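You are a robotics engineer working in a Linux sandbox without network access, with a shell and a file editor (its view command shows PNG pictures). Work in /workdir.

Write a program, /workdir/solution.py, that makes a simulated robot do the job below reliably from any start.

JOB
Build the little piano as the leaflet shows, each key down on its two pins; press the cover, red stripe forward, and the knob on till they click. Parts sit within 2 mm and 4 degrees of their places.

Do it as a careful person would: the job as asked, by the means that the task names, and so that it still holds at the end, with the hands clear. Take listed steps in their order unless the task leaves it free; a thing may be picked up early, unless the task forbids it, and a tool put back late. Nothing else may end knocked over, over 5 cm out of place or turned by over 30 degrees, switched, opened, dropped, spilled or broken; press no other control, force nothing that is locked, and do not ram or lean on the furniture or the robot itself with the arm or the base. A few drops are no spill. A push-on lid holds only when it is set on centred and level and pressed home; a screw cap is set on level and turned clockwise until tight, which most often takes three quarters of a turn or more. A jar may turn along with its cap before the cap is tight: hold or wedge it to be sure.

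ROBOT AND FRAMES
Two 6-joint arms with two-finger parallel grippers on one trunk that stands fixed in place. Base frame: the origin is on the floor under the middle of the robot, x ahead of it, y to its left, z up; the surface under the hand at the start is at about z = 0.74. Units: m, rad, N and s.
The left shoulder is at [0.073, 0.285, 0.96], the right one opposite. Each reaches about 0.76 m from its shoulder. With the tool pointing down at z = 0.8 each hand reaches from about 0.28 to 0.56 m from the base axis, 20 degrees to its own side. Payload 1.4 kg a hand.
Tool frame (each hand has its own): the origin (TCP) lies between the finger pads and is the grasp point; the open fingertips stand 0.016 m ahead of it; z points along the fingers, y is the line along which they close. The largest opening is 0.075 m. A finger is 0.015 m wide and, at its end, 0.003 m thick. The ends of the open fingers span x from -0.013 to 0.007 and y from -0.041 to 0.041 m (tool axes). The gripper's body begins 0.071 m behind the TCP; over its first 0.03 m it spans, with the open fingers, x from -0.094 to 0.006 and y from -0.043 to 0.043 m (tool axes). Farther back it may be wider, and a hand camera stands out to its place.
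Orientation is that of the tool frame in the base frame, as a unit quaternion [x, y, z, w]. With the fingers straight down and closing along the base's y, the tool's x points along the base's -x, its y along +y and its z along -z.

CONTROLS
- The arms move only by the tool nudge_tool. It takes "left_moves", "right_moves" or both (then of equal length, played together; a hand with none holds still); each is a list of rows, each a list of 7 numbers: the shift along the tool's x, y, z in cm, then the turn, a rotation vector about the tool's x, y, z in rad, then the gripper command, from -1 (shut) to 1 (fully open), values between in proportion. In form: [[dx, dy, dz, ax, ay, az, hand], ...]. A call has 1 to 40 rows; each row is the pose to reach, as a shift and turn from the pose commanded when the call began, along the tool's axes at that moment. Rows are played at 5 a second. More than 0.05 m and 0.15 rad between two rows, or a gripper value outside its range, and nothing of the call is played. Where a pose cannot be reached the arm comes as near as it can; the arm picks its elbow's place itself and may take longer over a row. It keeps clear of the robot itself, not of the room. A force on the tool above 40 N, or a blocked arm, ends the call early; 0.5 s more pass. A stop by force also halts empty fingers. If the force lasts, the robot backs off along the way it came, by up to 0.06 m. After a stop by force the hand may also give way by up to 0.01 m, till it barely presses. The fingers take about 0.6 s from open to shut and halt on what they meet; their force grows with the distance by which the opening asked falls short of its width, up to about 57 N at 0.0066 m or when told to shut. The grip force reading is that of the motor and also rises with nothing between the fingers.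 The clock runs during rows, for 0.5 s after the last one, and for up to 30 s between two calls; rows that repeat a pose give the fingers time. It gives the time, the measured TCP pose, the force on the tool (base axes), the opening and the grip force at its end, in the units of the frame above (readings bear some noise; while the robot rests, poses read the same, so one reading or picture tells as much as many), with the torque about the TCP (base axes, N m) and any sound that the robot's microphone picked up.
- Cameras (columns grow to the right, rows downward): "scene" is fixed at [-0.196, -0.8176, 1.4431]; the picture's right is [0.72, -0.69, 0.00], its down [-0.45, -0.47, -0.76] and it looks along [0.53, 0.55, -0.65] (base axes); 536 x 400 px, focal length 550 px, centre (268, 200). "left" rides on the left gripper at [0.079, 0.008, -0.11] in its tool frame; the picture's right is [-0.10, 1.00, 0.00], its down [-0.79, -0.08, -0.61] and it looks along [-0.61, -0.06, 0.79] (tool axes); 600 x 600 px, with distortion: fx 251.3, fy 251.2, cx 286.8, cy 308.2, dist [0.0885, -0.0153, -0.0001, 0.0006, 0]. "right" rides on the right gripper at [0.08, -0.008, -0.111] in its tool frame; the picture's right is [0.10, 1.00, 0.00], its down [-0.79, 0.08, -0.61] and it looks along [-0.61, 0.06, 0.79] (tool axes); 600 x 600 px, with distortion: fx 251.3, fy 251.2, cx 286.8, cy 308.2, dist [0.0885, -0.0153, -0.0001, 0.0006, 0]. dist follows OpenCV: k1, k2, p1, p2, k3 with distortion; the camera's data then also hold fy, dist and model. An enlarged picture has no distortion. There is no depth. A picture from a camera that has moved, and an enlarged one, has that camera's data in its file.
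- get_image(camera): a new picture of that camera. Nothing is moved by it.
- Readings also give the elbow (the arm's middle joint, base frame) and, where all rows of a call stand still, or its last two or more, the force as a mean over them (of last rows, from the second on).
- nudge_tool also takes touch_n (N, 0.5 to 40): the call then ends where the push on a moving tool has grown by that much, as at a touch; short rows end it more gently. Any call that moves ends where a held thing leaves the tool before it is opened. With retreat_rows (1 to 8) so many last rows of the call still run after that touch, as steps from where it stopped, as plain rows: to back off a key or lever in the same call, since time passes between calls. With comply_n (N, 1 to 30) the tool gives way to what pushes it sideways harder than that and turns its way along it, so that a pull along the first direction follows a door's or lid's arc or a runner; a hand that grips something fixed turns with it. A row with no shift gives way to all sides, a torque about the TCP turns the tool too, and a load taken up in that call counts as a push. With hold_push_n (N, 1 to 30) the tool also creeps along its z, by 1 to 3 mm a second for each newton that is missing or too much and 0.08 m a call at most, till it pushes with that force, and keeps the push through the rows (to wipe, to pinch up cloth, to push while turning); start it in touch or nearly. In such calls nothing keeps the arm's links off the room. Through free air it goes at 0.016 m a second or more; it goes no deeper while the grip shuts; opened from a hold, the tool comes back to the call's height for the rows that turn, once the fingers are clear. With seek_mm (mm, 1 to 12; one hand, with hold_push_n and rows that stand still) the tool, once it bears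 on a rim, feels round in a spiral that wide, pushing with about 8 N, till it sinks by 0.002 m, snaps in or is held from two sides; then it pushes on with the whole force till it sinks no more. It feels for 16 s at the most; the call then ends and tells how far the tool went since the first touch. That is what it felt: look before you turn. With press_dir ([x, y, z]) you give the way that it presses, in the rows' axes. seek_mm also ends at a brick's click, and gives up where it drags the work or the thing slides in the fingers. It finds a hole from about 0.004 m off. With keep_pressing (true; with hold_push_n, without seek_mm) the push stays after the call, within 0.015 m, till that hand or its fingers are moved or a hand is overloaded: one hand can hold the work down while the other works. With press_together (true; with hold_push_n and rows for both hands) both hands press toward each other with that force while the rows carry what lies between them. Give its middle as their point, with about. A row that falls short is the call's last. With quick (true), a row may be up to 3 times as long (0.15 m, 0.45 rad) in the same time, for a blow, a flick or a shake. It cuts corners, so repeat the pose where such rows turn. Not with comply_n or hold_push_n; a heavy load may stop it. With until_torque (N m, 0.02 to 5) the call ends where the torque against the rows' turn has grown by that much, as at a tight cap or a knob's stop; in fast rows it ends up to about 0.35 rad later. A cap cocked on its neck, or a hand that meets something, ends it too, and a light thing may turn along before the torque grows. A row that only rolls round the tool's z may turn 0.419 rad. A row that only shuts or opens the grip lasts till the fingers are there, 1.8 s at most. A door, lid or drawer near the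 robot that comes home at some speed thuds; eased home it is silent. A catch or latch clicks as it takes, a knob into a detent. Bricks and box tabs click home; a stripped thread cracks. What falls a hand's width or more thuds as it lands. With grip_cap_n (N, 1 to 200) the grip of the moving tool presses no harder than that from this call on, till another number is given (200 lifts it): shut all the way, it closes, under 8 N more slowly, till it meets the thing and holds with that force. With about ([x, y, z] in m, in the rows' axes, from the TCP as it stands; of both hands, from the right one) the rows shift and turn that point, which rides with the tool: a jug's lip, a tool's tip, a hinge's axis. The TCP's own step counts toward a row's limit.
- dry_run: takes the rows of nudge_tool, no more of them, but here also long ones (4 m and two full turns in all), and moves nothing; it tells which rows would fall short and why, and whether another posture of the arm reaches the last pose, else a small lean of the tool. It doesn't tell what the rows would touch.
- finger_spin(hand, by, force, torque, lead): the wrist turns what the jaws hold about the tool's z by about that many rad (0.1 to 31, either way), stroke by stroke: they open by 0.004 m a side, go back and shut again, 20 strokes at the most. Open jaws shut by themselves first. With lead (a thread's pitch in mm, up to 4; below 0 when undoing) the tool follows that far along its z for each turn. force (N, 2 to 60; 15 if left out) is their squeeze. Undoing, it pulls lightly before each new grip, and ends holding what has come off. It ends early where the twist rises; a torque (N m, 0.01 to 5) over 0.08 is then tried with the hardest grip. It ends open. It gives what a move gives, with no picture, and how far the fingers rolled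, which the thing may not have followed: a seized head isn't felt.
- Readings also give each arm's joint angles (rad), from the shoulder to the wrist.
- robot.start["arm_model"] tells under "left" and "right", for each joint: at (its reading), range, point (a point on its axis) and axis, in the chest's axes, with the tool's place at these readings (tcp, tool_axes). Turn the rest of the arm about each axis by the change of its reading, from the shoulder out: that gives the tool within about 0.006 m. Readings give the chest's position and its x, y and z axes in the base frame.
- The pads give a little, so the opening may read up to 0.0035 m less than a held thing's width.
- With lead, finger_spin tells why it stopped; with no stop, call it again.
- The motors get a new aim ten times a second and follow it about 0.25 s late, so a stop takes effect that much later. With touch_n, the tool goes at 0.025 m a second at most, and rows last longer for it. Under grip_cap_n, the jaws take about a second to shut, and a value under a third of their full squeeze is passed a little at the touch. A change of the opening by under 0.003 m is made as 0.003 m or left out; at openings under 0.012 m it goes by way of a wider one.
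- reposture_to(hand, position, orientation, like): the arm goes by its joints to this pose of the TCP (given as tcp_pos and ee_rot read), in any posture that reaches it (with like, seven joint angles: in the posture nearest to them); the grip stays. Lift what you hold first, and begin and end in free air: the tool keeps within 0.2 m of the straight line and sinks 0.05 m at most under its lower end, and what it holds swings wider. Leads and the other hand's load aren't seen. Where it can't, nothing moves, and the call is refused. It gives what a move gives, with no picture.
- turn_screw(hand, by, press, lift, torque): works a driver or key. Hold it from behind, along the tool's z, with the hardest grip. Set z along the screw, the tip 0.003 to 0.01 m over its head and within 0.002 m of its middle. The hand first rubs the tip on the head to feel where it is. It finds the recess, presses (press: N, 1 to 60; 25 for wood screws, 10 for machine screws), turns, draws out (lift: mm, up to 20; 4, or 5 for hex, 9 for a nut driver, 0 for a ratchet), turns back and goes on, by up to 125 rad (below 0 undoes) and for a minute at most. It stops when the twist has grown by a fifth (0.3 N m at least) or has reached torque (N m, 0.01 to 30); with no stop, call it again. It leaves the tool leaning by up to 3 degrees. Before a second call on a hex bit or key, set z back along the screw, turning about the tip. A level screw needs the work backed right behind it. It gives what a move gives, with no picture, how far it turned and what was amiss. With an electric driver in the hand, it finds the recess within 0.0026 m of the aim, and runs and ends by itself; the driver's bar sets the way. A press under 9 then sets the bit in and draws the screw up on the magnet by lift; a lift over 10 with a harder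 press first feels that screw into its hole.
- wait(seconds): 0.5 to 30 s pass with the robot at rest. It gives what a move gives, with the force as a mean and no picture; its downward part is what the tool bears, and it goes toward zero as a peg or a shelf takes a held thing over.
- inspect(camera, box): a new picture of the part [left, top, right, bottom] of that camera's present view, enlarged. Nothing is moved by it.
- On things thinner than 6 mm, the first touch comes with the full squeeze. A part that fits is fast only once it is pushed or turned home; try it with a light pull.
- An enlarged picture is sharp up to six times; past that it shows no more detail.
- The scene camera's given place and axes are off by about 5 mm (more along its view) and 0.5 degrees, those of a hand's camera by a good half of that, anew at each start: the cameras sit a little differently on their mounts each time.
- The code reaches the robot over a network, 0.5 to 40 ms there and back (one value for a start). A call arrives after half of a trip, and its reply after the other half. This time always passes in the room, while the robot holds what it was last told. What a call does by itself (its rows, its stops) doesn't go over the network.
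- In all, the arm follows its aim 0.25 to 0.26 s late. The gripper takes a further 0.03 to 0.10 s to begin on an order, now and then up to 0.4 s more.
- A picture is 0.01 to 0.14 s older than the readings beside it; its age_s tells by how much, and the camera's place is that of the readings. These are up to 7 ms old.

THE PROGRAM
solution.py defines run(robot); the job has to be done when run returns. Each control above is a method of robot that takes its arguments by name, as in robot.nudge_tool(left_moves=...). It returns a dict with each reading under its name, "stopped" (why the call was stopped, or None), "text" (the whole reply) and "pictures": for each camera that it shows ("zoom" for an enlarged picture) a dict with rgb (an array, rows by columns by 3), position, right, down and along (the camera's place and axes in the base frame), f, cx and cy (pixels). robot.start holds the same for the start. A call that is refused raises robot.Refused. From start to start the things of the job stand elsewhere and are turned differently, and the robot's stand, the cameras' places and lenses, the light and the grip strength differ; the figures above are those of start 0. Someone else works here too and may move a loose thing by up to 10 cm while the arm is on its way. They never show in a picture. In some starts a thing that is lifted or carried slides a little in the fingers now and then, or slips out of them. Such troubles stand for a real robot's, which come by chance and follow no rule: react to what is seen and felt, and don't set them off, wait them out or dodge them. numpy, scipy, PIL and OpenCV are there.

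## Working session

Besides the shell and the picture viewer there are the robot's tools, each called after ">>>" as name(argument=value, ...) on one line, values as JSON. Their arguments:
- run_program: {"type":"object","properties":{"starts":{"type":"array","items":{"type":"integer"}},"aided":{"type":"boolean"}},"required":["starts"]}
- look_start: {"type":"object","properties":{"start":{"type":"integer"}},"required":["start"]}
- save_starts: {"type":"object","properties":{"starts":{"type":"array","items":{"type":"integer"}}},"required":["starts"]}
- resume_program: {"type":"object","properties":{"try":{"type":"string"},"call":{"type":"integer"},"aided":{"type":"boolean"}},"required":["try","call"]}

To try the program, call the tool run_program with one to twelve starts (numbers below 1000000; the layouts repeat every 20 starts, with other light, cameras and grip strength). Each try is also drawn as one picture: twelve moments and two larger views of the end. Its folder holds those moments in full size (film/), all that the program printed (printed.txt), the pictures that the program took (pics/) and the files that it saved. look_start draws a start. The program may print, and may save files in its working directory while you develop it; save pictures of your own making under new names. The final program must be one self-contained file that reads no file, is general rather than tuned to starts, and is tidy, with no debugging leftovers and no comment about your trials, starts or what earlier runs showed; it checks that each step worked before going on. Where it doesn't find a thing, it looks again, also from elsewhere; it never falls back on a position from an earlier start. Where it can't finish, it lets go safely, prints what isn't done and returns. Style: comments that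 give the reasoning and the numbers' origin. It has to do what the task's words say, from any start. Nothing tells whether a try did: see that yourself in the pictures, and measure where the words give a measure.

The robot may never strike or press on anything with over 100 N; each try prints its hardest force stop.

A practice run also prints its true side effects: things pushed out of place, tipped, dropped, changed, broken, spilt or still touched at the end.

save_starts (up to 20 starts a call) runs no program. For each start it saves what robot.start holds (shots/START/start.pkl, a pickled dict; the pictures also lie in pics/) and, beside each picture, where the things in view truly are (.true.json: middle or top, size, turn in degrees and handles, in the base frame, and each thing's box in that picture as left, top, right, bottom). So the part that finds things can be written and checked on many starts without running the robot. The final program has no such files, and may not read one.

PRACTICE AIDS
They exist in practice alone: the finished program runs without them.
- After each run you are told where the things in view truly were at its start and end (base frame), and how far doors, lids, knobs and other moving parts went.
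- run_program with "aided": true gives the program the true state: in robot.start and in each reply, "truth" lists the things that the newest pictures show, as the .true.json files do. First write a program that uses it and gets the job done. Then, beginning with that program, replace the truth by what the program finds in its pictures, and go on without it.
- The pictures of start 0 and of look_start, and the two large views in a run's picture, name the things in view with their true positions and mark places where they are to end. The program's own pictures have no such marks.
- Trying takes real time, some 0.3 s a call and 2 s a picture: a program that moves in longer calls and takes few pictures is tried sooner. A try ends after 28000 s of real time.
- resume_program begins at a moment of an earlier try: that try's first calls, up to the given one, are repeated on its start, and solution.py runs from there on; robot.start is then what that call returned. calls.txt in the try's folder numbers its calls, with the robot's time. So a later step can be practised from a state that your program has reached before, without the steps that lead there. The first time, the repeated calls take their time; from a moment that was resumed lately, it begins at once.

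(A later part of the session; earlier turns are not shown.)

```bash
cd /workdir; sed -n 1,127p src/i_work.py; echo ......; sed -n 208,460p src/i_work.py
```

```text
# ----------------------------------------------------------------------------------------
# Handling
# ----------------------------------------------------------------------------------------

TIP = np.array([[0, 0, FINGERTIP]])
TIP_CORNERS = np.array([(x, 0, z) for x, z in ((6, 16), (-4.4, 16), (-11.7, 8.7))])
RIM_SEEN = 0.11             # contrast of a rim under a key; shadows alone stay below 0.1
PRESS = 28.                 # N; push fits need up to 30, and the arm presses a little harder than told
# The bed is dragged by a cheek: hold, width, cost, and the key that would leave no room for a finger.
HANDLES = [((-117.4, 14, 20), 44.8, 0., 0), ((101.4, 14, 20), 12.8, 1., 7)]


def squared(grasp, part):
    """The grasp once the pads have drawn the part to their middle and set it square."""
    y = part.short_axis * np.sign(part.short_axis @ grasp[:3, 1])
    z = unit(grasp[:3, 2] - y * (y @ grasp[:3, 2]))
    return pose(np.array([np.cross(y, z), y, z]).T, grasp[:3, 3] - y * (y @ grasp[:3, 3]))


def hole_errors(part, T):
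    """Where each hole is, from where it belongs; T is the part's pose from its seat."""
    return apply(T, part.holes) - part.holes


class Worker(Planner):
    # -- the bed

    def track_bed(self, view, others=(), pictures=None):
        """Measures the bed from nearby; False if it is not where it was."""
        pivot = apply(inv(self.bed), view.arm.tool[:3, 3]) * [1, 1, 0] + [0, 0, KEY_LEVEL]

        def refined(guess):
            spread = [3, 3, 2, .008, .008, .015]
            return view.fit(self.piano, guess, spread, others, WIDE[1:], pivot=pivot, pictures=pictures)

        fit = refined(self.bed)
        if fit.score < 0.7:         # from another posture it may have seemed to lie a centimetre off
            starts = [shift(x, y) for x, y in product((0, -9, 9), repeat=2)]
            rough = view.fit(self.piano, self.bed, [12, 12, 3, .01, .01, .06], others, WIDE, starts, pivot)
            fit = max(fit, refined(rough.pose), key=lambda fit: fit.score)
        log('   bed', fit.shares * 100, brief(inv(self.bed) @ fit.pose))  #D
        keep('bed', view, pictures or [view.picture], len(self.piano), self.bed, fit.pose, fit.score, view.arm.part and view.arm.part.name, view.arm.grasp)  #D
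        if fit.score > FAIR:
            self.bed = fit.pose
        return fit.score > FAIR

    def bed_path(self, goal):
        """Poses that lead the bed to goal. It is turned where its corners (154 mm out) have room."""
        start, end = apply(self.bed, BED_MIDDLE), apply(goal, BED_MIDDLE)
        yaw = yaw_of(self.bed)
        angle = wrap(yaw_of(goal) - yaw)
        stops = [(*start, yaw), (*end, yaw + angle)]
        if abs(angle) > 15 * DEG:
            y = np.concatenate([seen.outline[:, 1] for seen in self.loose])
            right, left = y[y < start[1]].max(initial=-1e3) + 180, y[y > start[1]].min(initial=1e3) - 180
            between = np.clip(end[1], right, left) if right < left else (left + right) / 2
            hub = max(end[0], self.near + 135), between, end[2]
            stops[1:1] = [(*hub, yaw), (*hub, yaw + angle)]
        path = []
        for a, b in zip(np.array(stops), np.array(stops[1:])):
            count = math.ceil(max(np.linalg.norm(b[:2] - a[:2]) / 10, abs(b[3] - a[3]) / 0.07, 1))
            path += [flat(*a + (b - a) * (i + 1) / count) @ shift(*-BED_MIDDLE) for i in range(count)]
        return path

    def best_stroke(self, path, clearance):
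        """The arm and grasp that carry the bed farthest along path, with the width there and that part of path.

        The hand keeps clearance from the robot's body.
        """
        options = []
        handles = [handle for *handle, key in HANDLES if key >= len(self.piano) - 1]
        for arm, (hold, width, cost), heading, pitch in product(self.arms, handles, (90 * DEG, -90 * DEG), PITCHES[:5]):
            grasp = grasp_pose(hold, heading, pitch)
            clear = takewhile(lambda T: arm.clearance(T @ grasp) > clearance, [self.bed] + path)
            strains = list(takewhile(math.isfinite, (self.strain(arm, T @ grasp) for T in clear)))
            if len(strains) > 2:
                cost += (pitch / 0.3) ** 2 + np.mean(strains)
                if len(strains) <= len(path):       # a further stroke will be needed
                    cost += 12 - 8 * len(strains) / len(path)
                options.append((cost, arm, grasp, width, path[:len(strains) - 1]))
        return min(options, key=lambda option: option[0])[1:] if options else None

    def drag_bed(self, arm, grasp, width, path):
        """One stroke along path. The bed slides on its feet."""
        log('stroke', arm.side, width, brief(grasp), len(path), len(path))  #D
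        self.go(arm, shift(z=HOVER) @ self.bed @ grasp)
        arm.jaws(width + 18)
        before = self.bed
        if not self.track_bed(View(arm)) or np.linalg.norm(untwist(inv(before) @ self.bed)[:3]) > 15:
            return
        arm.settle(shift(z=20) @ self.bed @ grasp, TIP, (3, 4), 3)
        arm.glide(self.bed @ grasp, 4.)
        arm.jaws(0)
        if abs(arm.width - width + 1.5) < 4:
            grasp = inv(self.bed) @ arm.tool
            arm.play([arm.joints(T @ grasp) for T in path + path[-1:]])
            for _ in range(3):          # the soft arm trails under the bed's friction
                if arm.halted:
                    break
                tip, aim = apply(arm.tool, TIP)[0], apply(path[-1] @ grasp, TIP)[0]
                lag, angle = np.clip(aim - tip, -15, 15)[:2], yaw_of(path[-1] @ grasp @ inv(arm.tool))
                log('   lag', lag, angle / DEG, arm.reply[arm.side + '_wrist_force'])  #D
                arm.play([arm.solve(flat(*tip[:2] + lag, 0, 0.7 * angle) @ shift(*-tip[:2]) @ arm.command)[0]] * 3)
            arm.play([arm.q] * 3)
            self.bed = path[-1]
        arm.jaws(width + 14)
        arm.glide(shift(z=30) @ arm.tool, 6.)
        self.rise(arm, CLEAR_HEIGHT)

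    def place_bed(self):
        """Turns the bed to face the robot, where both arms reach it well."""
        cost, clearance = self.bed_costs(STEPS[len(self.piano) - 1:]), 15
        for _ in range(6):
            least, goal = self.best_bed_pose(cost)
            log('bed at', brief(self.bed), cost(self.bed), 'goal', brief(goal), least)  #D
            stroke = cost(self.bed) > least + 1.5 and self.best_stroke(self.bed_path(goal), clearance)
            if not stroke:
                break
            before = self.bed
            self.drag_bed(*stroke)
            self.seek_bed()
            if np.abs(self.bed - before)[:2].max() < 8 and abs(yaw_of(inv(before) @ self.bed)) < 5 * DEG:
                clearance += 15     # the robot may not have let its hand come that close
        self.placed = apply(self.bed, BED_MIDDLE)

    # -- picking up

......
        gripped = arm.tool
        arm.glide(shift(z=25) @ gripped, 4.)
        if self.tray_hangs(way):
            arm.glide(gripped, 4.)
            self.let_go(arm, room)
            self.prise(way, gripped @ inv(grasp))
            return False
        self.loose.remove(seen)
        return True

    def tray_hangs(self, way):
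        """Whether a rim that ran under the key's rear hole is still there now that the key is lifted."""
        arm, seen = way.arm, way.seen
        if seen.rim < RIM_SEEN or seen.prised > 5:
            return False
        steps = View(arm).rim_steps(seen.part, arm.tool @ inv(arm.grasp), 55)
        log('   hangs', seen.rim, np.linalg.norm(steps, axis=2).max(1) * 100)  #D
        return np.linalg.norm(steps, axis=2).max() > 0.6 * seen.rim

    def prise(self, way, T):
        """Works a key at T up off the rim that is wedged in its rear hole.

        The fingertips stand on the rim and grip it there. Rolled about one of them, it comes up
        by about 3 mm, and the tray feels no pull.
        """
        arm, part = way.arm, way.seen.part

        def rolled(tool, side, angle):
            pivot = pose(T[:3, :3], apply(tool, TIP)[0]) @ shift(side * (part.width / 2 + 3))
            return pivot @ turn(y=side * angle) @ inv(pivot) @ tool

        def room(option):
            return min(0.7, *(arm.margin(rolled(*option, angle)) for angle in (0, 0.6)))

        tools = [T @ grasp_pose((0, REAR_PIN, RIM), 90 * DEG, pitch) for pitch in PITCHES[:3]]
        tool, side = max(product(tools, (-1, 1)), key=room)
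        log('   prise', brief(inv(T) @ tool), side, [round(arm.margin(rolled(tool, side, a)), 2) for a in (0, 0.6)])  #D
        arm.settle(shift(z=17) @ tool, TIP, (1.5, 3), 3)
        arm.glide(shift(z=-7) @ tool, 3.)
        arm.take(part, inv(T) @ arm.tool)
        tool = arm.tool
        log('   on rim', apply(inv(T) @ tool, TIP), arm.width)  #D
        lead = np.zeros(2)          # against the soft arm's drift, which would drag the tray
        for angle, height in ((0.2, -4), (0.4, -4), (0.6, -4), (0.6, 6), (0.4, 6), (0.2, 6), (0, 6), (0, 4)):
            goal = rolled(tool, side, angle)
            arm.glide(shift(*lead, height) @ goal)
            lead += 0.5 * (apply(goal, TIP) - apply(arm.tool, TIP))[0, :2]
        self.let_go(arm, 9)
        way.seen.prised += 1

    def fit_held(self, view, pictures):
        """Measures how the part sits in the fingers. It can slide along them and swing between them."""
        arm, part = view.arm, view.arm.part
        guess, pivot = arm.tool @ inv(arm.grasp), apply(arm.grasp, (0, 0, 10))
        along, across = part.long_axis, part.short_axis

        def spread(slide, sink, swing):
            return np.r_[0.6 + slide * along + (0, 0, sink), 0.01 + swing * across[:2], 1e-3 if part.round else 0.01]

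        if part is SHARP:
            fits = [view.fit(part.body, guess, spread(6, 1, 0.05), (), (3, 2, 2), [start], pivot, pictures[1:])
                    for start in view.likely_slips(pictures[1], guess, pivot, 0.45)[:4]]
            fit = max(fits, key=lambda fit: fit.support.prod())
        else:
            fit = view.fit(part.body, guess, spread(1.5, 0.5, 0.007), self.obstacles, WIDE[1:],
                           pivot=pivot, pictures=pictures)
            log('   held', fit.shares * 100, fit.support, brief(inv(guess) @ fit.pose))  #D
            if fit.score < 0.65:
                starts = [shift(*pivot) @ turn(*angle * across) @ shift(*slide * along - pivot)
                          for angle in (0, 0.1, -0.1, 0.2, -0.2, 0.35, -0.35) for slide in (0, 6, -6)]
                moved = view.fit(part.body, guess, spread(8, 3, 0.2), self.obstacles, WIDE[1:], starts, pivot, pictures)
                fit = moved if moved.shares.sum() > fit.shares.sum() + 0.25 else fit      # chance gains less
        log('   hold', fit.shares * 100, fit.support, brief(inv(guess) @ fit.pose))  #D
        keep('held', view, pictures, part.name, guess, fit.pose, fit.score)  #D
        if fit.score > FAIR:
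            arm.grasp = inv(fit.pose) @ arm.tool
        return fit.score > FAIR

    def set_down(self, arm, spot):
        """Lays the held part down on spot. False if something is in the way there."""
        T = spot.pose @ arm.grasp
        log('set down', brief(spot.pose))  #D
        self.go(arm, shift(z=HOVER) @ T)
        clutter = View(arm).clutter(spot)
        log('   clutter', len(clutter))  #D
        if len(clutter) > 15:
            self.clutter += clutter
            return False
        arm.settle(shift(z=20) @ T, TIP, (3, 4), 2)
        arm.glide(shift(z=-1) @ T)
        if arm.tool[2, 3] > T[2, 3] + 7:
            self.clutter.append(spot.middle[:2])
            self.rise(arm, CLEAR_HEIGHT)
            return False
        lying = arm.tool @ inv(arm.grasp)
        spot.pose, spot.views = flat(*lying[:2, 3], spot.pose[2, 3], yaw_of(lying)), 2
        self.loose.append(spot)
        self.let_go(arm, 12)
        return True

    def put_aside(self, arm):
        """Lays the held part down on the nearest free spot within reach."""
        held = Sighting(arm.part, arm.tool @ inv(arm.grasp), 1.)
        relief, hand = self.relief(), hand_points(arm.width + 14)

        def cost(spot):
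            T = spot.pose @ arm.grasp
            in_the_way = max(0., -relief.gaps(apply(T, hand), True).min()) + 1.5 * (spot.pose[2, 3] < LEVEL)
            return self.strain(arm, T) + 0.002 * np.linalg.norm(spot.middle - held.middle) + in_the_way

        for _ in range(6):
            spot = min(self.spots(held, behind=True), key=cost, default=None)
            if spot and cost(spot) < 12 and self.set_down(arm, spot):
                return spot
        raise Stuck("there is no room to lay the %s down" % arm.part.name)

    # -- putting in

    def over(self, arm, seat, height):
        """The tool's pose that holds its part height above seat."""
        return self.bed @ seat @ shift(z=height) @ arm.grasp

    def within_reach(self, arm, seat):
        """Whether the held part can be put in. Leaning by over 35 degrees, the hand would meet the piano."""
        poses = [self.over(arm, seat, height) for height in (0, 40)]
        return min(map(arm.margin, poses)) > 0 and -poses[0][2, 2] > math.cos(35 * DEG)

    def hover(self, arm, seat):
        """Where the held part is looked at. A sharp shows best against the white of E and F."""
        height = HOVER - 10
        if arm.part is SHARP:
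            eye = apply(arm.grasp, arm.mount[:3, 3])
            front = SHARP.low[1] + (SHARP.low[1] - eye[1]) * (height - KEY_HEIGHT) / eye[2]
            T = self.over(arm, shift(-PITCH, -54 - front, KEY_LEVEL), height)
            if arm.margin(T) > 0:
                return T
        return self.over(arm, seat, height)

    def measure(self, arm, seat, refit=True):
        """The held part's hole errors, with it and the bed seen in the same pictures.

        None if either is not seen.
        """
        view, corners = View(arm), arm.part.shape.corners
        pictures = [view.picture, view.close_up(apply(arm.tool @ inv(arm.grasp), corners[corners[:, 1] > -45]))]
        if not self.track_bed(view, arm.load, pictures):
            self.rise(arm, CLEAR_HEIGHT)
            self.seek_bed()
            return None
        if refit and not self.fit_held(view, pictures):
            return None
        errors = hole_errors(arm.part, inv(self.bed @ seat) @ arm.tool @ inv(arm.grasp))
        log('  holes', errors.ravel())  #D
        return errors

    def line_up(self, arm, seat):
        """Brings the holes right over their pins, whose points catch within about 1.5 mm."""
        part = arm.part
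        height = part.pins.max() + 4
        for n in range(8):
            if not self.within_reach(arm, seat):
                return False
            arm.settle(self.over(arm, seat, height), apply(inv(arm.grasp), part.holes), (0.5 if n else 2.5, 1.5), 4)
            errors = None if arm.halted else self.measure(arm, seat, part is not SHARP)
            if errors is None:
                return False
            aside, above = np.linalg.norm(errors[:, :2], axis=1).max(), np.abs(errors[:, 2] - height).max()
            if aside < 0.7 + 0.07 * n and above < 2.5:
                return True
        return False

    def lower(self, arm, seat):
        """Slides the part down its pins as far as the fingers have room. True if it is on all of them."""
        part = arm.part
        height = max(0., part.beside + 0.7 - seat[2, 3] - apply(arm.grasp, TIP_CORNERS)[:, 2].min())
        arm.glide(self.over(arm, seat, height))
        log('   glide', height, hole_errors(part, inv(self.bed @ seat) @ arm.tool @ inv(arm.grasp)).ravel(), arm.reply[arm.side + '_wrist_force'])  #D
        errors = self.measure(arm, seat, part is not SHARP)
        if part in PUSH_FITS and errors is not None and errors[:, 2].max() > height + 4.5:
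            arm.press(12., seek_mm=4)       # their holes are tight, so it feels round for them
            log('   sought', arm.clicks)  #D
            if arm.clicks:
                return True
            errors = self.measure(arm, seat)
        if errors is None:
            return False
        # A pin that is not yet well inside its hole has to be right under it.
        allowed = np.where(errors[:, 2] < part.pins - 3, 2.5, 1.5)
        return (errors[:, 2] < height + 4.5).all() and (np.linalg.norm(errors[:, :2], axis=1) < allowed).all()

    def insert(self, arm, seat):
        """Brings the held part onto its pins. If it catches, it is tried again a little to the side."""
        for dx, dy in ((0, 0), (0, 0), (0, 1.2), (0, -1.2), (0.8, 0), (-0.8, 0)):
            aim = seat @ shift(dx, dy)
            if arm.halted or not self.within_reach(arm, seat):
                return False
            self.go(arm, self.hover(arm, seat))
            if self.measure(arm, seat) is not None and self.line_up(arm, aim):
                if self.lower(arm, aim):
                    return True
                arm.glide(shift(z=25) @ arm.tool, 3.)
        return False

    # -- making sure

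    def feel(self, arm, part, seat, grasp, point, force=0.):
        """How high a point of a part's top stands above its place, felt with shut fingertips.

        They are aimed 6 mm too low, which makes some 4 N; with force they then press that hard.
        """
        T = self.bed @ seat @ pose(grasp[:3, :3], (*point[:2], part.high[2])) @ shift(z=-FINGERTIP)
        arm.jaws(0)
        if np.linalg.norm((apply(arm.tool, TIP) - apply(T, TIP))[0, :2]) > 4:
            self.go(arm, shift(z=35) @ T)
            arm.settle(shift(z=20) @ T, TIP, (2, 3), 3)
        lowest = apply(T, TIP_CORNERS)[:, 2].min() - apply(T, TIP)[0, 2]
        arm.glide(shift(z=-6 - lowest) @ T, 3.)
        if force:
            arm.press(force)
        height = apply(inv(self.bed @ seat) @ arm.tool, TIP_CORNERS)[:, 2].min() - part.high[2]
        log('  felt', height, arm.clicks, arm.reply[arm.side + '_wrist_force'])  #D
        arm.glide(shift(z=25) @ arm.tool, 6.)
        return height

    def seat_part(self, arm, seat):
        """Lets go of the part that is on its pins and sees it home.

        None if it is home, else how high it has stayed above its seat.
        """
        part, grasp = arm.part, arm.grasp
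        if part not in PUSH_FITS:
            self.let_go(arm, 7)
            height = self.feel(arm, part, seat, grasp, (0, apply(grasp, TIP)[0, 1]))
            return None if abs(height) < 2.5 else height        # on a pin's point it stands 5 mm or more higher
        if not arm.clicks:
            arm.press(PRESS)
        log('  pressed', arm.clicks, hole_errors(part, inv(self.bed @ seat) @ arm.tool @ inv(grasp)).ravel())  #D
        self.let_go(arm, 7)
        for point in [*part.holes * 0.8, part.hold]:
            if not arm.clicks:
                height = self.feel(arm, part, seat, grasp, point, PRESS + 2)
        return None if arm.clicks or height < 1.5 else height

    def take_back(self, arm, part, grasp, T):
        """Grips a part that has stayed on top of its pins, at about T, and lifts it off."""
        arm.jaws(part.width + 9)
        arm.settle(shift(z=25) @ T @ grasp, TIP, (1.5, 3), 3)
        arm.glide(T @ grasp, 3.)
        if not arm.take(part, squared(inv(T) @ arm.tool, part)):
            arm.part, arm.gripped = part, part.width
            raise Slipped
        arm.glide(shift(z=30) @ arm.tool, 3.)
```

```bash
cd /workdir; f=runs/069_start406/log.txt; sed -n 1370,1470p $f | cut -c1-170; echo ...; tail -75 $f | cut -c1-170
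```

```text
2724    land [-3.7  2.4 -4. ] [-11.9 -30.    6.2  16.4 -13.3  -3.3] 295
2726    land [-2.8  0.8 -3.9] [-10.9 -30.    3.6  19.4 -11.7  -4.2] 295
2728    land [-0.3  0.3 -5. ] [-12.3 -30.    4.8  24.8  -9.9  -6.2] 295
2730    land [-2.7  2.  -4. ] [-13.  -30.    7.7  20.5 -10.1  -5.2] 295
2732    bed [86.7 86.2] [-0.1 -0.1 -0.1 -0.1  0.1 -0. ]
2732    held [49. 92.] [30.8 98.4] [ 0.   0.  -0.   0.1  0.   0. ]
2733    hold [49. 92.] [30.8 98.4] [ 0.   0.  -0.   0.1  0.   0. ]
2733   holes [-2.  -2.6 10.9]
2736    land [-2.9  1.8 -4.1] [-12.9 -30.    8.2  19.   -9.9  -6.5] 296
2739    land [-2.9  1.9 -4.1] [-12.1 -30.    5.1  21.1 -11.4  -5.8] 296
2741    land [-2.2  1.8 -4. ] [-12.3 -30.    6.6  19.4 -12.7  -3.7] 296
2743    land [-2.8  1.7 -4.1] [-13.4 -30.    1.9  23.9 -11.2  -3.7] 296
2744    bed [85.5 86.9] [-0.   0.3  0.3  0.  -0.1  0.1]
2744    held [48.  91.4] [29.6 97.1] [-0.  -0.   0.1  0.2 -0.   0. ]
2745    hold [48.  91.4] [29.6 97.1] [-0.  -0.   0.1  0.2 -0.   0. ]
2745   holes [-1.6 -2.9 11. ]
2747 set down [314.4 270.3 744.    0.    0.    0. ]
2752    clutter 0
2753    land [-0.6 -1.2 -5.9] [ -9.6 -30.    4.3  30.  -12.7  -0.9] 238
2755    land [-4.4 -1.2 -5.4] [ -7.7 -30.    2.2  30.  -12.3   0.7] 238
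2758 pick knob left back0 pitch0 slant0 cost0.0 room 20.00
2760    again 0.82 1.00 [ 0.6 -1.5 -3.3  0.8  0.1  0. ] 740.67
2761    land [-2.6  0.3 -4.5] [ -9.2 -30.    7.1  27.1  -9.6  -2.4] 283
2762    land [-4.7  0.3 -4.6] [ -6.5 -30.    6.4  26.5 -13.6   2.7] 283
2763    land [-2.8  0.2 -3.9] [ -6.1 -30.    7.2  26.9 -14.3   5.3] 283
2764    closer 0.84 [ 0.4 -0.8  0.7  0.  -0.1  0. ]
2765    at pick [-4.9  1.3 -3.8]
2766    land [-4.2  1.4 -4.4] [ -9.2 -30.    7.5  25.5 -11.6  -0.5] 283
2767    land [-4.8  0.5 -5.7] [ -9.7 -30.    5.9  27.6 -11.    1. ] 283
2768    land [-3.7 -0.  -4.2] [ -7.3 -30.    6.6  26.5 -12.7   0.8] 283
2768    at pick [-3.4  1.7 -4.1]
2770    land [-3.1  0.9 -3.5] [ -7.9 -30.    9.2  23.2 -13.3  -0. ] 283
2770    land [-4.7 -0.3 -4.9] [ -5.8 -30.    8.4  23.3 -13.7   1.8] 283
2771    land [-3.5 -0.2 -4.3] [ -5.  -30.    9.7  22.2 -13.1   2.4] 283
2772    at pick [-4.4  0.3 -3.9]
2772    width 21.30 [   0.    -4.1   18.1  126.7 -126.7    1.2]
2776    bed [88.2 90.9] [-0.3  0.   0.1 -0.2  0.3  0.4]
2776    held [48.9 91.9] [30.4 94.5] [ 0.3  0.1 -0.2  0.3  0.  -0. ]
2777    hold [48.9 91.9] [30.4 94.5] [ 0.3  0.1 -0.2  0.3  0.  -0. ]
2777   holes [-6.8  2.7 33.7]
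2780    land [-2.1  3.4 -4.9] [ -9.8 -30.    9.5  22.3 -11.2  -2.9] 297
2782    land [-3.2  3.  -4.6] [-13.2 -30.    8.7  21.2  -8.5  -6.9] 297
2784    land [-3.   1.8 -4.8] [-12.2 -30.    8.2  21.6  -9.3  -7.5] 297
2786    land [-3.   2.5 -4.8] [-13.  -30.    9.1  19.4  -9.8  -6.2] 297
2788    bed [85.9 90.5] [ 0.3 -0.1 -0.4  0.2 -0.1 -0.4]
2788    held [46.1 92. ] [27.5 97.8] [-0.1  0.   0.1  0.1  0.1  0. ]
2789    hold [46.1 92. ] [27.5 97.8] [-0.1  0.   0.1  0.1  0.1  0. ]
2789   holes [-2.6 -3.5 11.1]
2792    land [-3.   2.  -3.9] [-13.9 -30.   11.   15.6  -8.7  -7.2] 297
2795    land [-2.8  1.5 -3.9] [-13.3 -30.    7.2  18.8  -8.5  -7.8] 297
2797    land [-1.9  1.6 -3.9] [-13.2 -30.    8.3  18.  -10.5  -3.9] 297
2799    land [-2.9  2.6 -4.1] [-15.1 -30.    5.   19.7  -9.3  -7. ] 297
2801    bed [86.  89.8] [ 0.1  0.  -0.1  0.1 -0.1 -0.1]
2801    held [46.2 92.1] [28.  98.8] [-0.   0.  -0.   0.1  0.1  0. ]
2802    hold [46.2 92.1] [28.  98.8] [-0.   0.  -0.   0.1  0.1  0. ]
2802   holes [-2.6 -2.9 11.1]
2804    land [-2.5  1.5 -3.8] [-14.4 -30.    1.4  22.9 -10.6  -4.2] 296
2806    land [-2.2  1.5 -3.8] [-13.9 -30.    3.   21.3 -11.3  -5.3] 296
2808    land [-0.9  0.3 -5.1] [-14.4 -30.    3.1  27.1  -9.2  -7.6] 296
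2810    land [-2.9  2.1 -3.6] [-15.  -30.    1.8  26.1  -9.8  -5. ] 296
2812    bed [84.8 90.9] [-0.1  0.1  0.5 -0.1 -0.1  0. ]
2812    held [47.4 92.5] [ 28.7 101.2] [-0.  -0.   0.   0.1  0.1  0. ]
2812    hold [47.4 92.5] [ 28.7 101.2] [-0.  -0.   0.   0.1  0.1  0. ]
2812   holes [-2.  -2.9 11. ]
2815    land [-3.   1.6 -3.9] [-14.  -30.    2.4  24.2 -10.1  -4.9] 297
2817    land [-2.   1.1 -3.9] [-12.5 -30.    2.5  24.9 -12.1  -2.9] 297
2819    land [-2.4  0.9 -3.8] [-12.5 -30.    2.4  25.5 -10.1  -5.1] 297
2821    land [-2.4  1.5 -3.8] [-10.8 -30.    3.2  24.5 -12.6  -4.1] 297
2822    bed [86.6 87.4] [-0.2 -0.3 -0.1  0.1  0.2 -0.1]
2822    held [44.1 92.2] [ 25.7 100.3] [-0.  0.  0.  0.  0.  0.]
2823    hold [44.1 92.2] [ 25.7 100.3] [-0.  0.  0.  0.  0.  0.]
2823   holes [-1.4 -2.1 10.9]
2826    land [-2.5  1.2 -4.3] [-10.9 -30.    2.7  25.9 -11.1  -5.7] 297
2828    land [-3.2  3.1 -4.1] [-12.2 -30.    5.6  19.4 -12.4  -4.9] 297
2830    land [-2.1  1.7 -4.4] [-13.8 -30.    3.4  22.8 -10.6  -8. ] 297
2832    land [-2.8  0.7 -4.2] [-10.6 -30.    4.1  22.8 -12.4  -6. ] 297
2834    bed [87.3 90.3] [ 0.2 -0.4 -0.3 -0.1 -0.  -0. ]
2834    held [44.4 91.9] [ 25.7 100.3] [ 0.  -0.   0.   0.1  0.1  0. ]
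2835    hold [44.4 91.9] [ 25.7 100.3] [ 0.  -0.   0.   0.1  0.1  0. ]
2835   holes [-0.8 -2.5 11. ]
2838    land [-2.   1.8 -4.1] [-11.3 -30.    3.5  23.5 -13.7  -1.9] 297
2840    land [-2.7  2.1 -3.8] [-13.1 -30.    3.9  21.8 -11.6  -5.2] 297
2842    land [-2.1  1.8 -3.9] [-15.3 -30.    2.6  23.1  -9.6  -6.4] 297
2844    land [-1.8  1.  -4.1] [-15.  -30.    0.1  27.7  -9.2  -8.5] 297
2846    bed [87.  88.5] [-0.   0.2  0.3  0.1 -0.1 -0. ]
2846    held [43.7 91.9] [ 25.5 101.7] [-0.   0.  -0.1 -0.2 -0.1  0. ]
2847    hold [43.7 91.9] [ 25.5 101.7] [-0.   0.  -0.1 -0.2 -0.1  0. ]
2847   holes [-0.9 -2.  10.9]
2850    land [-2.5  1.4 -4.1] [-14.  -30.   -0.9  28.6 -10.9  -4.6] 296
2852    land [-2.5  1.  -4.1] [-12.  -30.    2.1  25.9 -12.4  -3.3] 296
2855    land [-2.2  1.4 -4.1] [-12.7 -30.    0.2  28.6 -11.4  -4.8] 296
2857    land [-2.3  1.1 -3.9] [-11.9 -30.    4.   25.  -11.4  -4.9] 296
2859    bed [86.6 88.8] [-0.  -0.   0.  -0.1  0.   0. ]
2859    held [44.3 91.9] [ 26.1 101.1] [-0.  -0.   0.   0.  -0.1  0. ]
2860    hold [44.3 91.9] [ 26.1 101.1] [-0.  -0.   0.   0.  -0.1  0. ]
2860   holes [-1.1 -2.3 11. ]
2863    land [-2.7  2.5 -4.2] [-12.8 -30.    1.8  26.1 -12.2  -5.6] 296
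2865    land [-2.   2.2 -3.9] [-14.2 -30.    3.1  24.1 -13.2  -3.3] 296
2867    land [-2.6  0.6 -4. ] [-13.6 -30.    2.   26.2 -10.9  -5. ] 296
2869    land [-2.2  1.3 -3.9] [-13.  -30.    4.6  23.8 -11.8  -3. ] 296
2871    bed [87.7 88.4] [ 0.   0.3 -0.1  0.1  0.1  0.1]
...
4817    land [-2.3  1.  -4.2] [ -9.9 -30.   -0.7  28.  -13.7  -0.4] 296
4819    land [-2.7  2.8 -3.5] [-10.4 -30.   -2.9  27.4 -16.2   0. ] 296
4821    land [-1.7  1.4 -3.7] [-11.9 -30.   -0.5  25.9 -14.6  -2.1] 296
4822    land [-1.4  1.5 -3.5] [-14.  -30.   -1.8  28.3 -13.5  -1.1] 296
4824    bed [87.5 89.1] [-0.1  0.4  0.2 -0.   0.  -0. ]
4824    held [56.5 91.5] [ 40.2 101.4] [ 0.  -0.   0.1  0.1  0.1  0. ]
4825    hold [56.5 91.5] [ 40.2 101.4] [ 0.  -0.   0.1  0.1  0.1  0. ]
4825   holes [-1.4 -1.7 11.3]
4827    land [-3.   0.9 -4. ] [-12.5 -30.   -1.4  27.7 -12.5  -2.5] 297
4829    land [-2.8  2.3 -4. ] [-13.4 -30.   -3.7  28.7 -12.3  -5.2] 297
4830    land [-1.9  1.5 -3.6] [-13.9 -30.   -2.3  27.2 -12.9  -3.7] 297
4831    land [-2.1  0.6 -4.5] [-12.1 -30.   -0.2  27.3 -13.5  -3.6] 297
4833    bed [85.4 89.5] [-0.1 -0.   0.   0.1 -0.   0. ]
4833    held [56.1 91.2] [ 39.7 101.5] [-0.   0.1 -0.1 -0.1  0.  -0. ]
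4834    hold [56.1 91.2] [ 39.7 101.5] [-0.   0.1 -0.1 -0.1  0.  -0. ]
4834   holes [-0.5 -1.8 10.5]
4836    land [-2.8  1.1 -3.2] [ -9.8 -30.    0.9  24.6 -15.5  -0.5] 296
4838    land [-2.6  2.3 -3.9] [-12.6 -30.   -2.9  27.5 -12.9  -3.8] 296
4839    land [-0.7  0.4 -4.2] [-12.6 -30.   -2.8  30.  -12.8  -2.9] 296
4841    land [-2.1  1.  -3.2] [-12.4 -30.   -4.7  30.  -12.1  -3.1] 296
4842    bed [86.6 87.6] [ 0.2 -0.1  0.2 -0.1 -0.1 -0.1]
4842    held [59.5 92.3] [ 44.4 101.9] [-0.   0.  -0.  -0.1  0.1 -0. ]
4843    hold [59.5 92.3] [ 44.4 101.9] [-0.   0.  -0.  -0.1  0.1 -0. ]
4843   holes [-1.1 -2.1 11.7]
4845    land [-1.1  1.1 -2.1] [-10.7 -30.    0.6  24.  -15.8  -2.3] 296
4847    land [-2.1  1.1 -4.4] [-11.4 -30.    1.2  25.  -14.2  -1.7] 296
4848    land [-3.5  2.1 -3.7] [-12.1 -30.   -5.   28.8 -12.8  -3.4] 296
4850    land [-1.4  0.8 -3.4] [ -9.6 -30.   -1.1  26.1 -16.4  -1.7] 296
4851    bed [87.4 89.9] [ 0.1 -0.1 -0.   0.1  0.  -0.1]
4852    held [58.7 92. ] [ 43. 101.] [ 0.  -0.   0.  -0.1  0.1 -0. ]
4853    hold [58.7 92. ] [ 43. 101.] [ 0.  -0.   0.  -0.1  0.1 -0. ]
4853   holes [-0.8 -1.4 11.5]
4854    land [-1.4  1.5 -4.1] [-10.8 -30.   -1.7  28.7 -16.2  -2.1] 295
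4856    land [-2.5  2.  -3.6] [-12.1 -30.   -5.6  30.  -15.1  -3.8] 295
4857    land [-1.5  0.5 -3. ] [-11.3 -30.   -5.4  30.  -15.3  -2.2] 295
4859    land [-1.4  0.4 -3.3] [-10.9 -30.   -3.7  30.  -15.   -0.9] 295
4860    bed [85.8 87.4] [-0.1 -0.  -0.  -0.   0.   0.1]
4860    held [59.6 92. ] [ 44.2 101.9] [-0.  -0.   0.1 -0.1  0.1 -0. ]
4861    hold [59.6 92. ] [ 44.2 101.9] [-0.  -0.   0.1 -0.1  0.1 -0. ]
4861   holes [-0.4 -1.1 11.7]
4863    land [-1.9  1.1 -2.8] [ -9.8 -30.   -1.5  27.1 -16.3  -0.2] 294
4865    land [-2.   1.  -3.4] [-10.5 -30.   -3.3  29.4 -15.2   2.2] 294
4866    land [-2.   1.9 -4.1] [-12.5 -30.   -7.1  30.  -14.2   2.1] 294
4868    land [-0.9  0.8 -3.4] [-13.2 -30.   -4.1  29.6 -12.8  -2.8] 294
4869    bed [85.8 88.4] [ 0.2 -0.1 -0.5 -0.1  0.1 -0. ]
4869    held [58.4 91.5] [ 42.4 100. ] [-0.   0.  -0.   0.2 -0.1  0. ]
4870    hold [58.4 91.5] [ 42.4 100. ] [-0.   0.  -0.   0.2 -0.1  0. ]
4870   holes [-1.  -0.9 11.9]
4872    bed [88.6 89.9] [-2.5  0.1 -0.1 -0.1  0.3  0.2]
4872    held [60.8 92.2] [45.5 95.1] [ 0.1  0.1 -0.2  0.1 -0.2  0. ]
4873    hold [60.8 92.2] [45.5 95.1] [ 0.1  0.1 -0.2  0.1 -0.2  0. ]
4873   holes [-2.7  0.1 26.9]
4875    land [-1.4  1.4 -3.7] [-11.9 -30.   -2.5  29.1 -16.4  -0.8] 294
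4877    land [-2.7  0.9 -3.7] [-11.3 -30.   -2.   28.5 -15.1   0.3] 294
4878    land [-3.3  2.5 -4.1] [-11.8 -30.   -5.9  30.  -15.7   0.3] 294
4879    land [-1.5  0.4 -3.5] [-11.4 -30.   -1.6  27.6 -14.6  -1.1] 294
4881    bed [85.3 87.4] [ 2.2 -0.2  0.4  0.1 -0.3 -0.3]
4881    held [59.9 91.6] [ 44.9 100. ] [-0.  -0.1  0.2  0.2  0.  -0. ]
4882    hold [59.9 91.6] [ 44.9 100. ] [-0.  -0.1  0.2  0.2  0.  -0. ]
4882   holes [-2.3 -1.8 11.9]
4884    land [-2.3  1.5 -4.1] [-12.3 -30.   -5.2  30.  -13.   -3.6] 295
4887    land [-1.5  0.7 -2.4] [-12.3 -30.   -3.7  28.3 -13.1  -0.3] 295
4889    land [-1.9  1.6 -3.3] [-13.2 -30.   -6.8  30.  -12.9  -0.3] 295
4891    land [-0.2  0.4 -2.1] [-13.5 -30.    0.2  24.9 -12.8  -3.3] 295
4893    bed [86.7 86.8] [ 0.2  0.3  0.1  0.1 -0.1  0.1]
4893    held [59.4 92.6] [ 43.7 100.3] [-0. -0.  0.  0.  0. -0.]
4894    hold [59.4 92.6] [ 43.7 100.3] [-0. -0.  0.  0.  0. -0.]
4894   holes [-0.6 -0.3 12.9]
4896    glide 0.00 [-0.1  0.7  0.8] [1.3, 0.6, 8.2]
4898    bed [86.2 84.5] [ 0.1 -0.2 -0.4  0.   0.  -0. ]
4898    held [56.2 90.2] [ 39.4 103.6] [-0.1 -0.   0.  -0.1 -0.  -0. ]
4899    hold [56.2 90.2] [ 39.4 103.6] [-0.1 -0.   0.  -0.1 -0.  -0. ]
4899   holes [-0.2  0.7  1.2]
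4906 PLAY left None snap 21.30 []
4907   pressed 1 [-0.2  0.   0.3]
```

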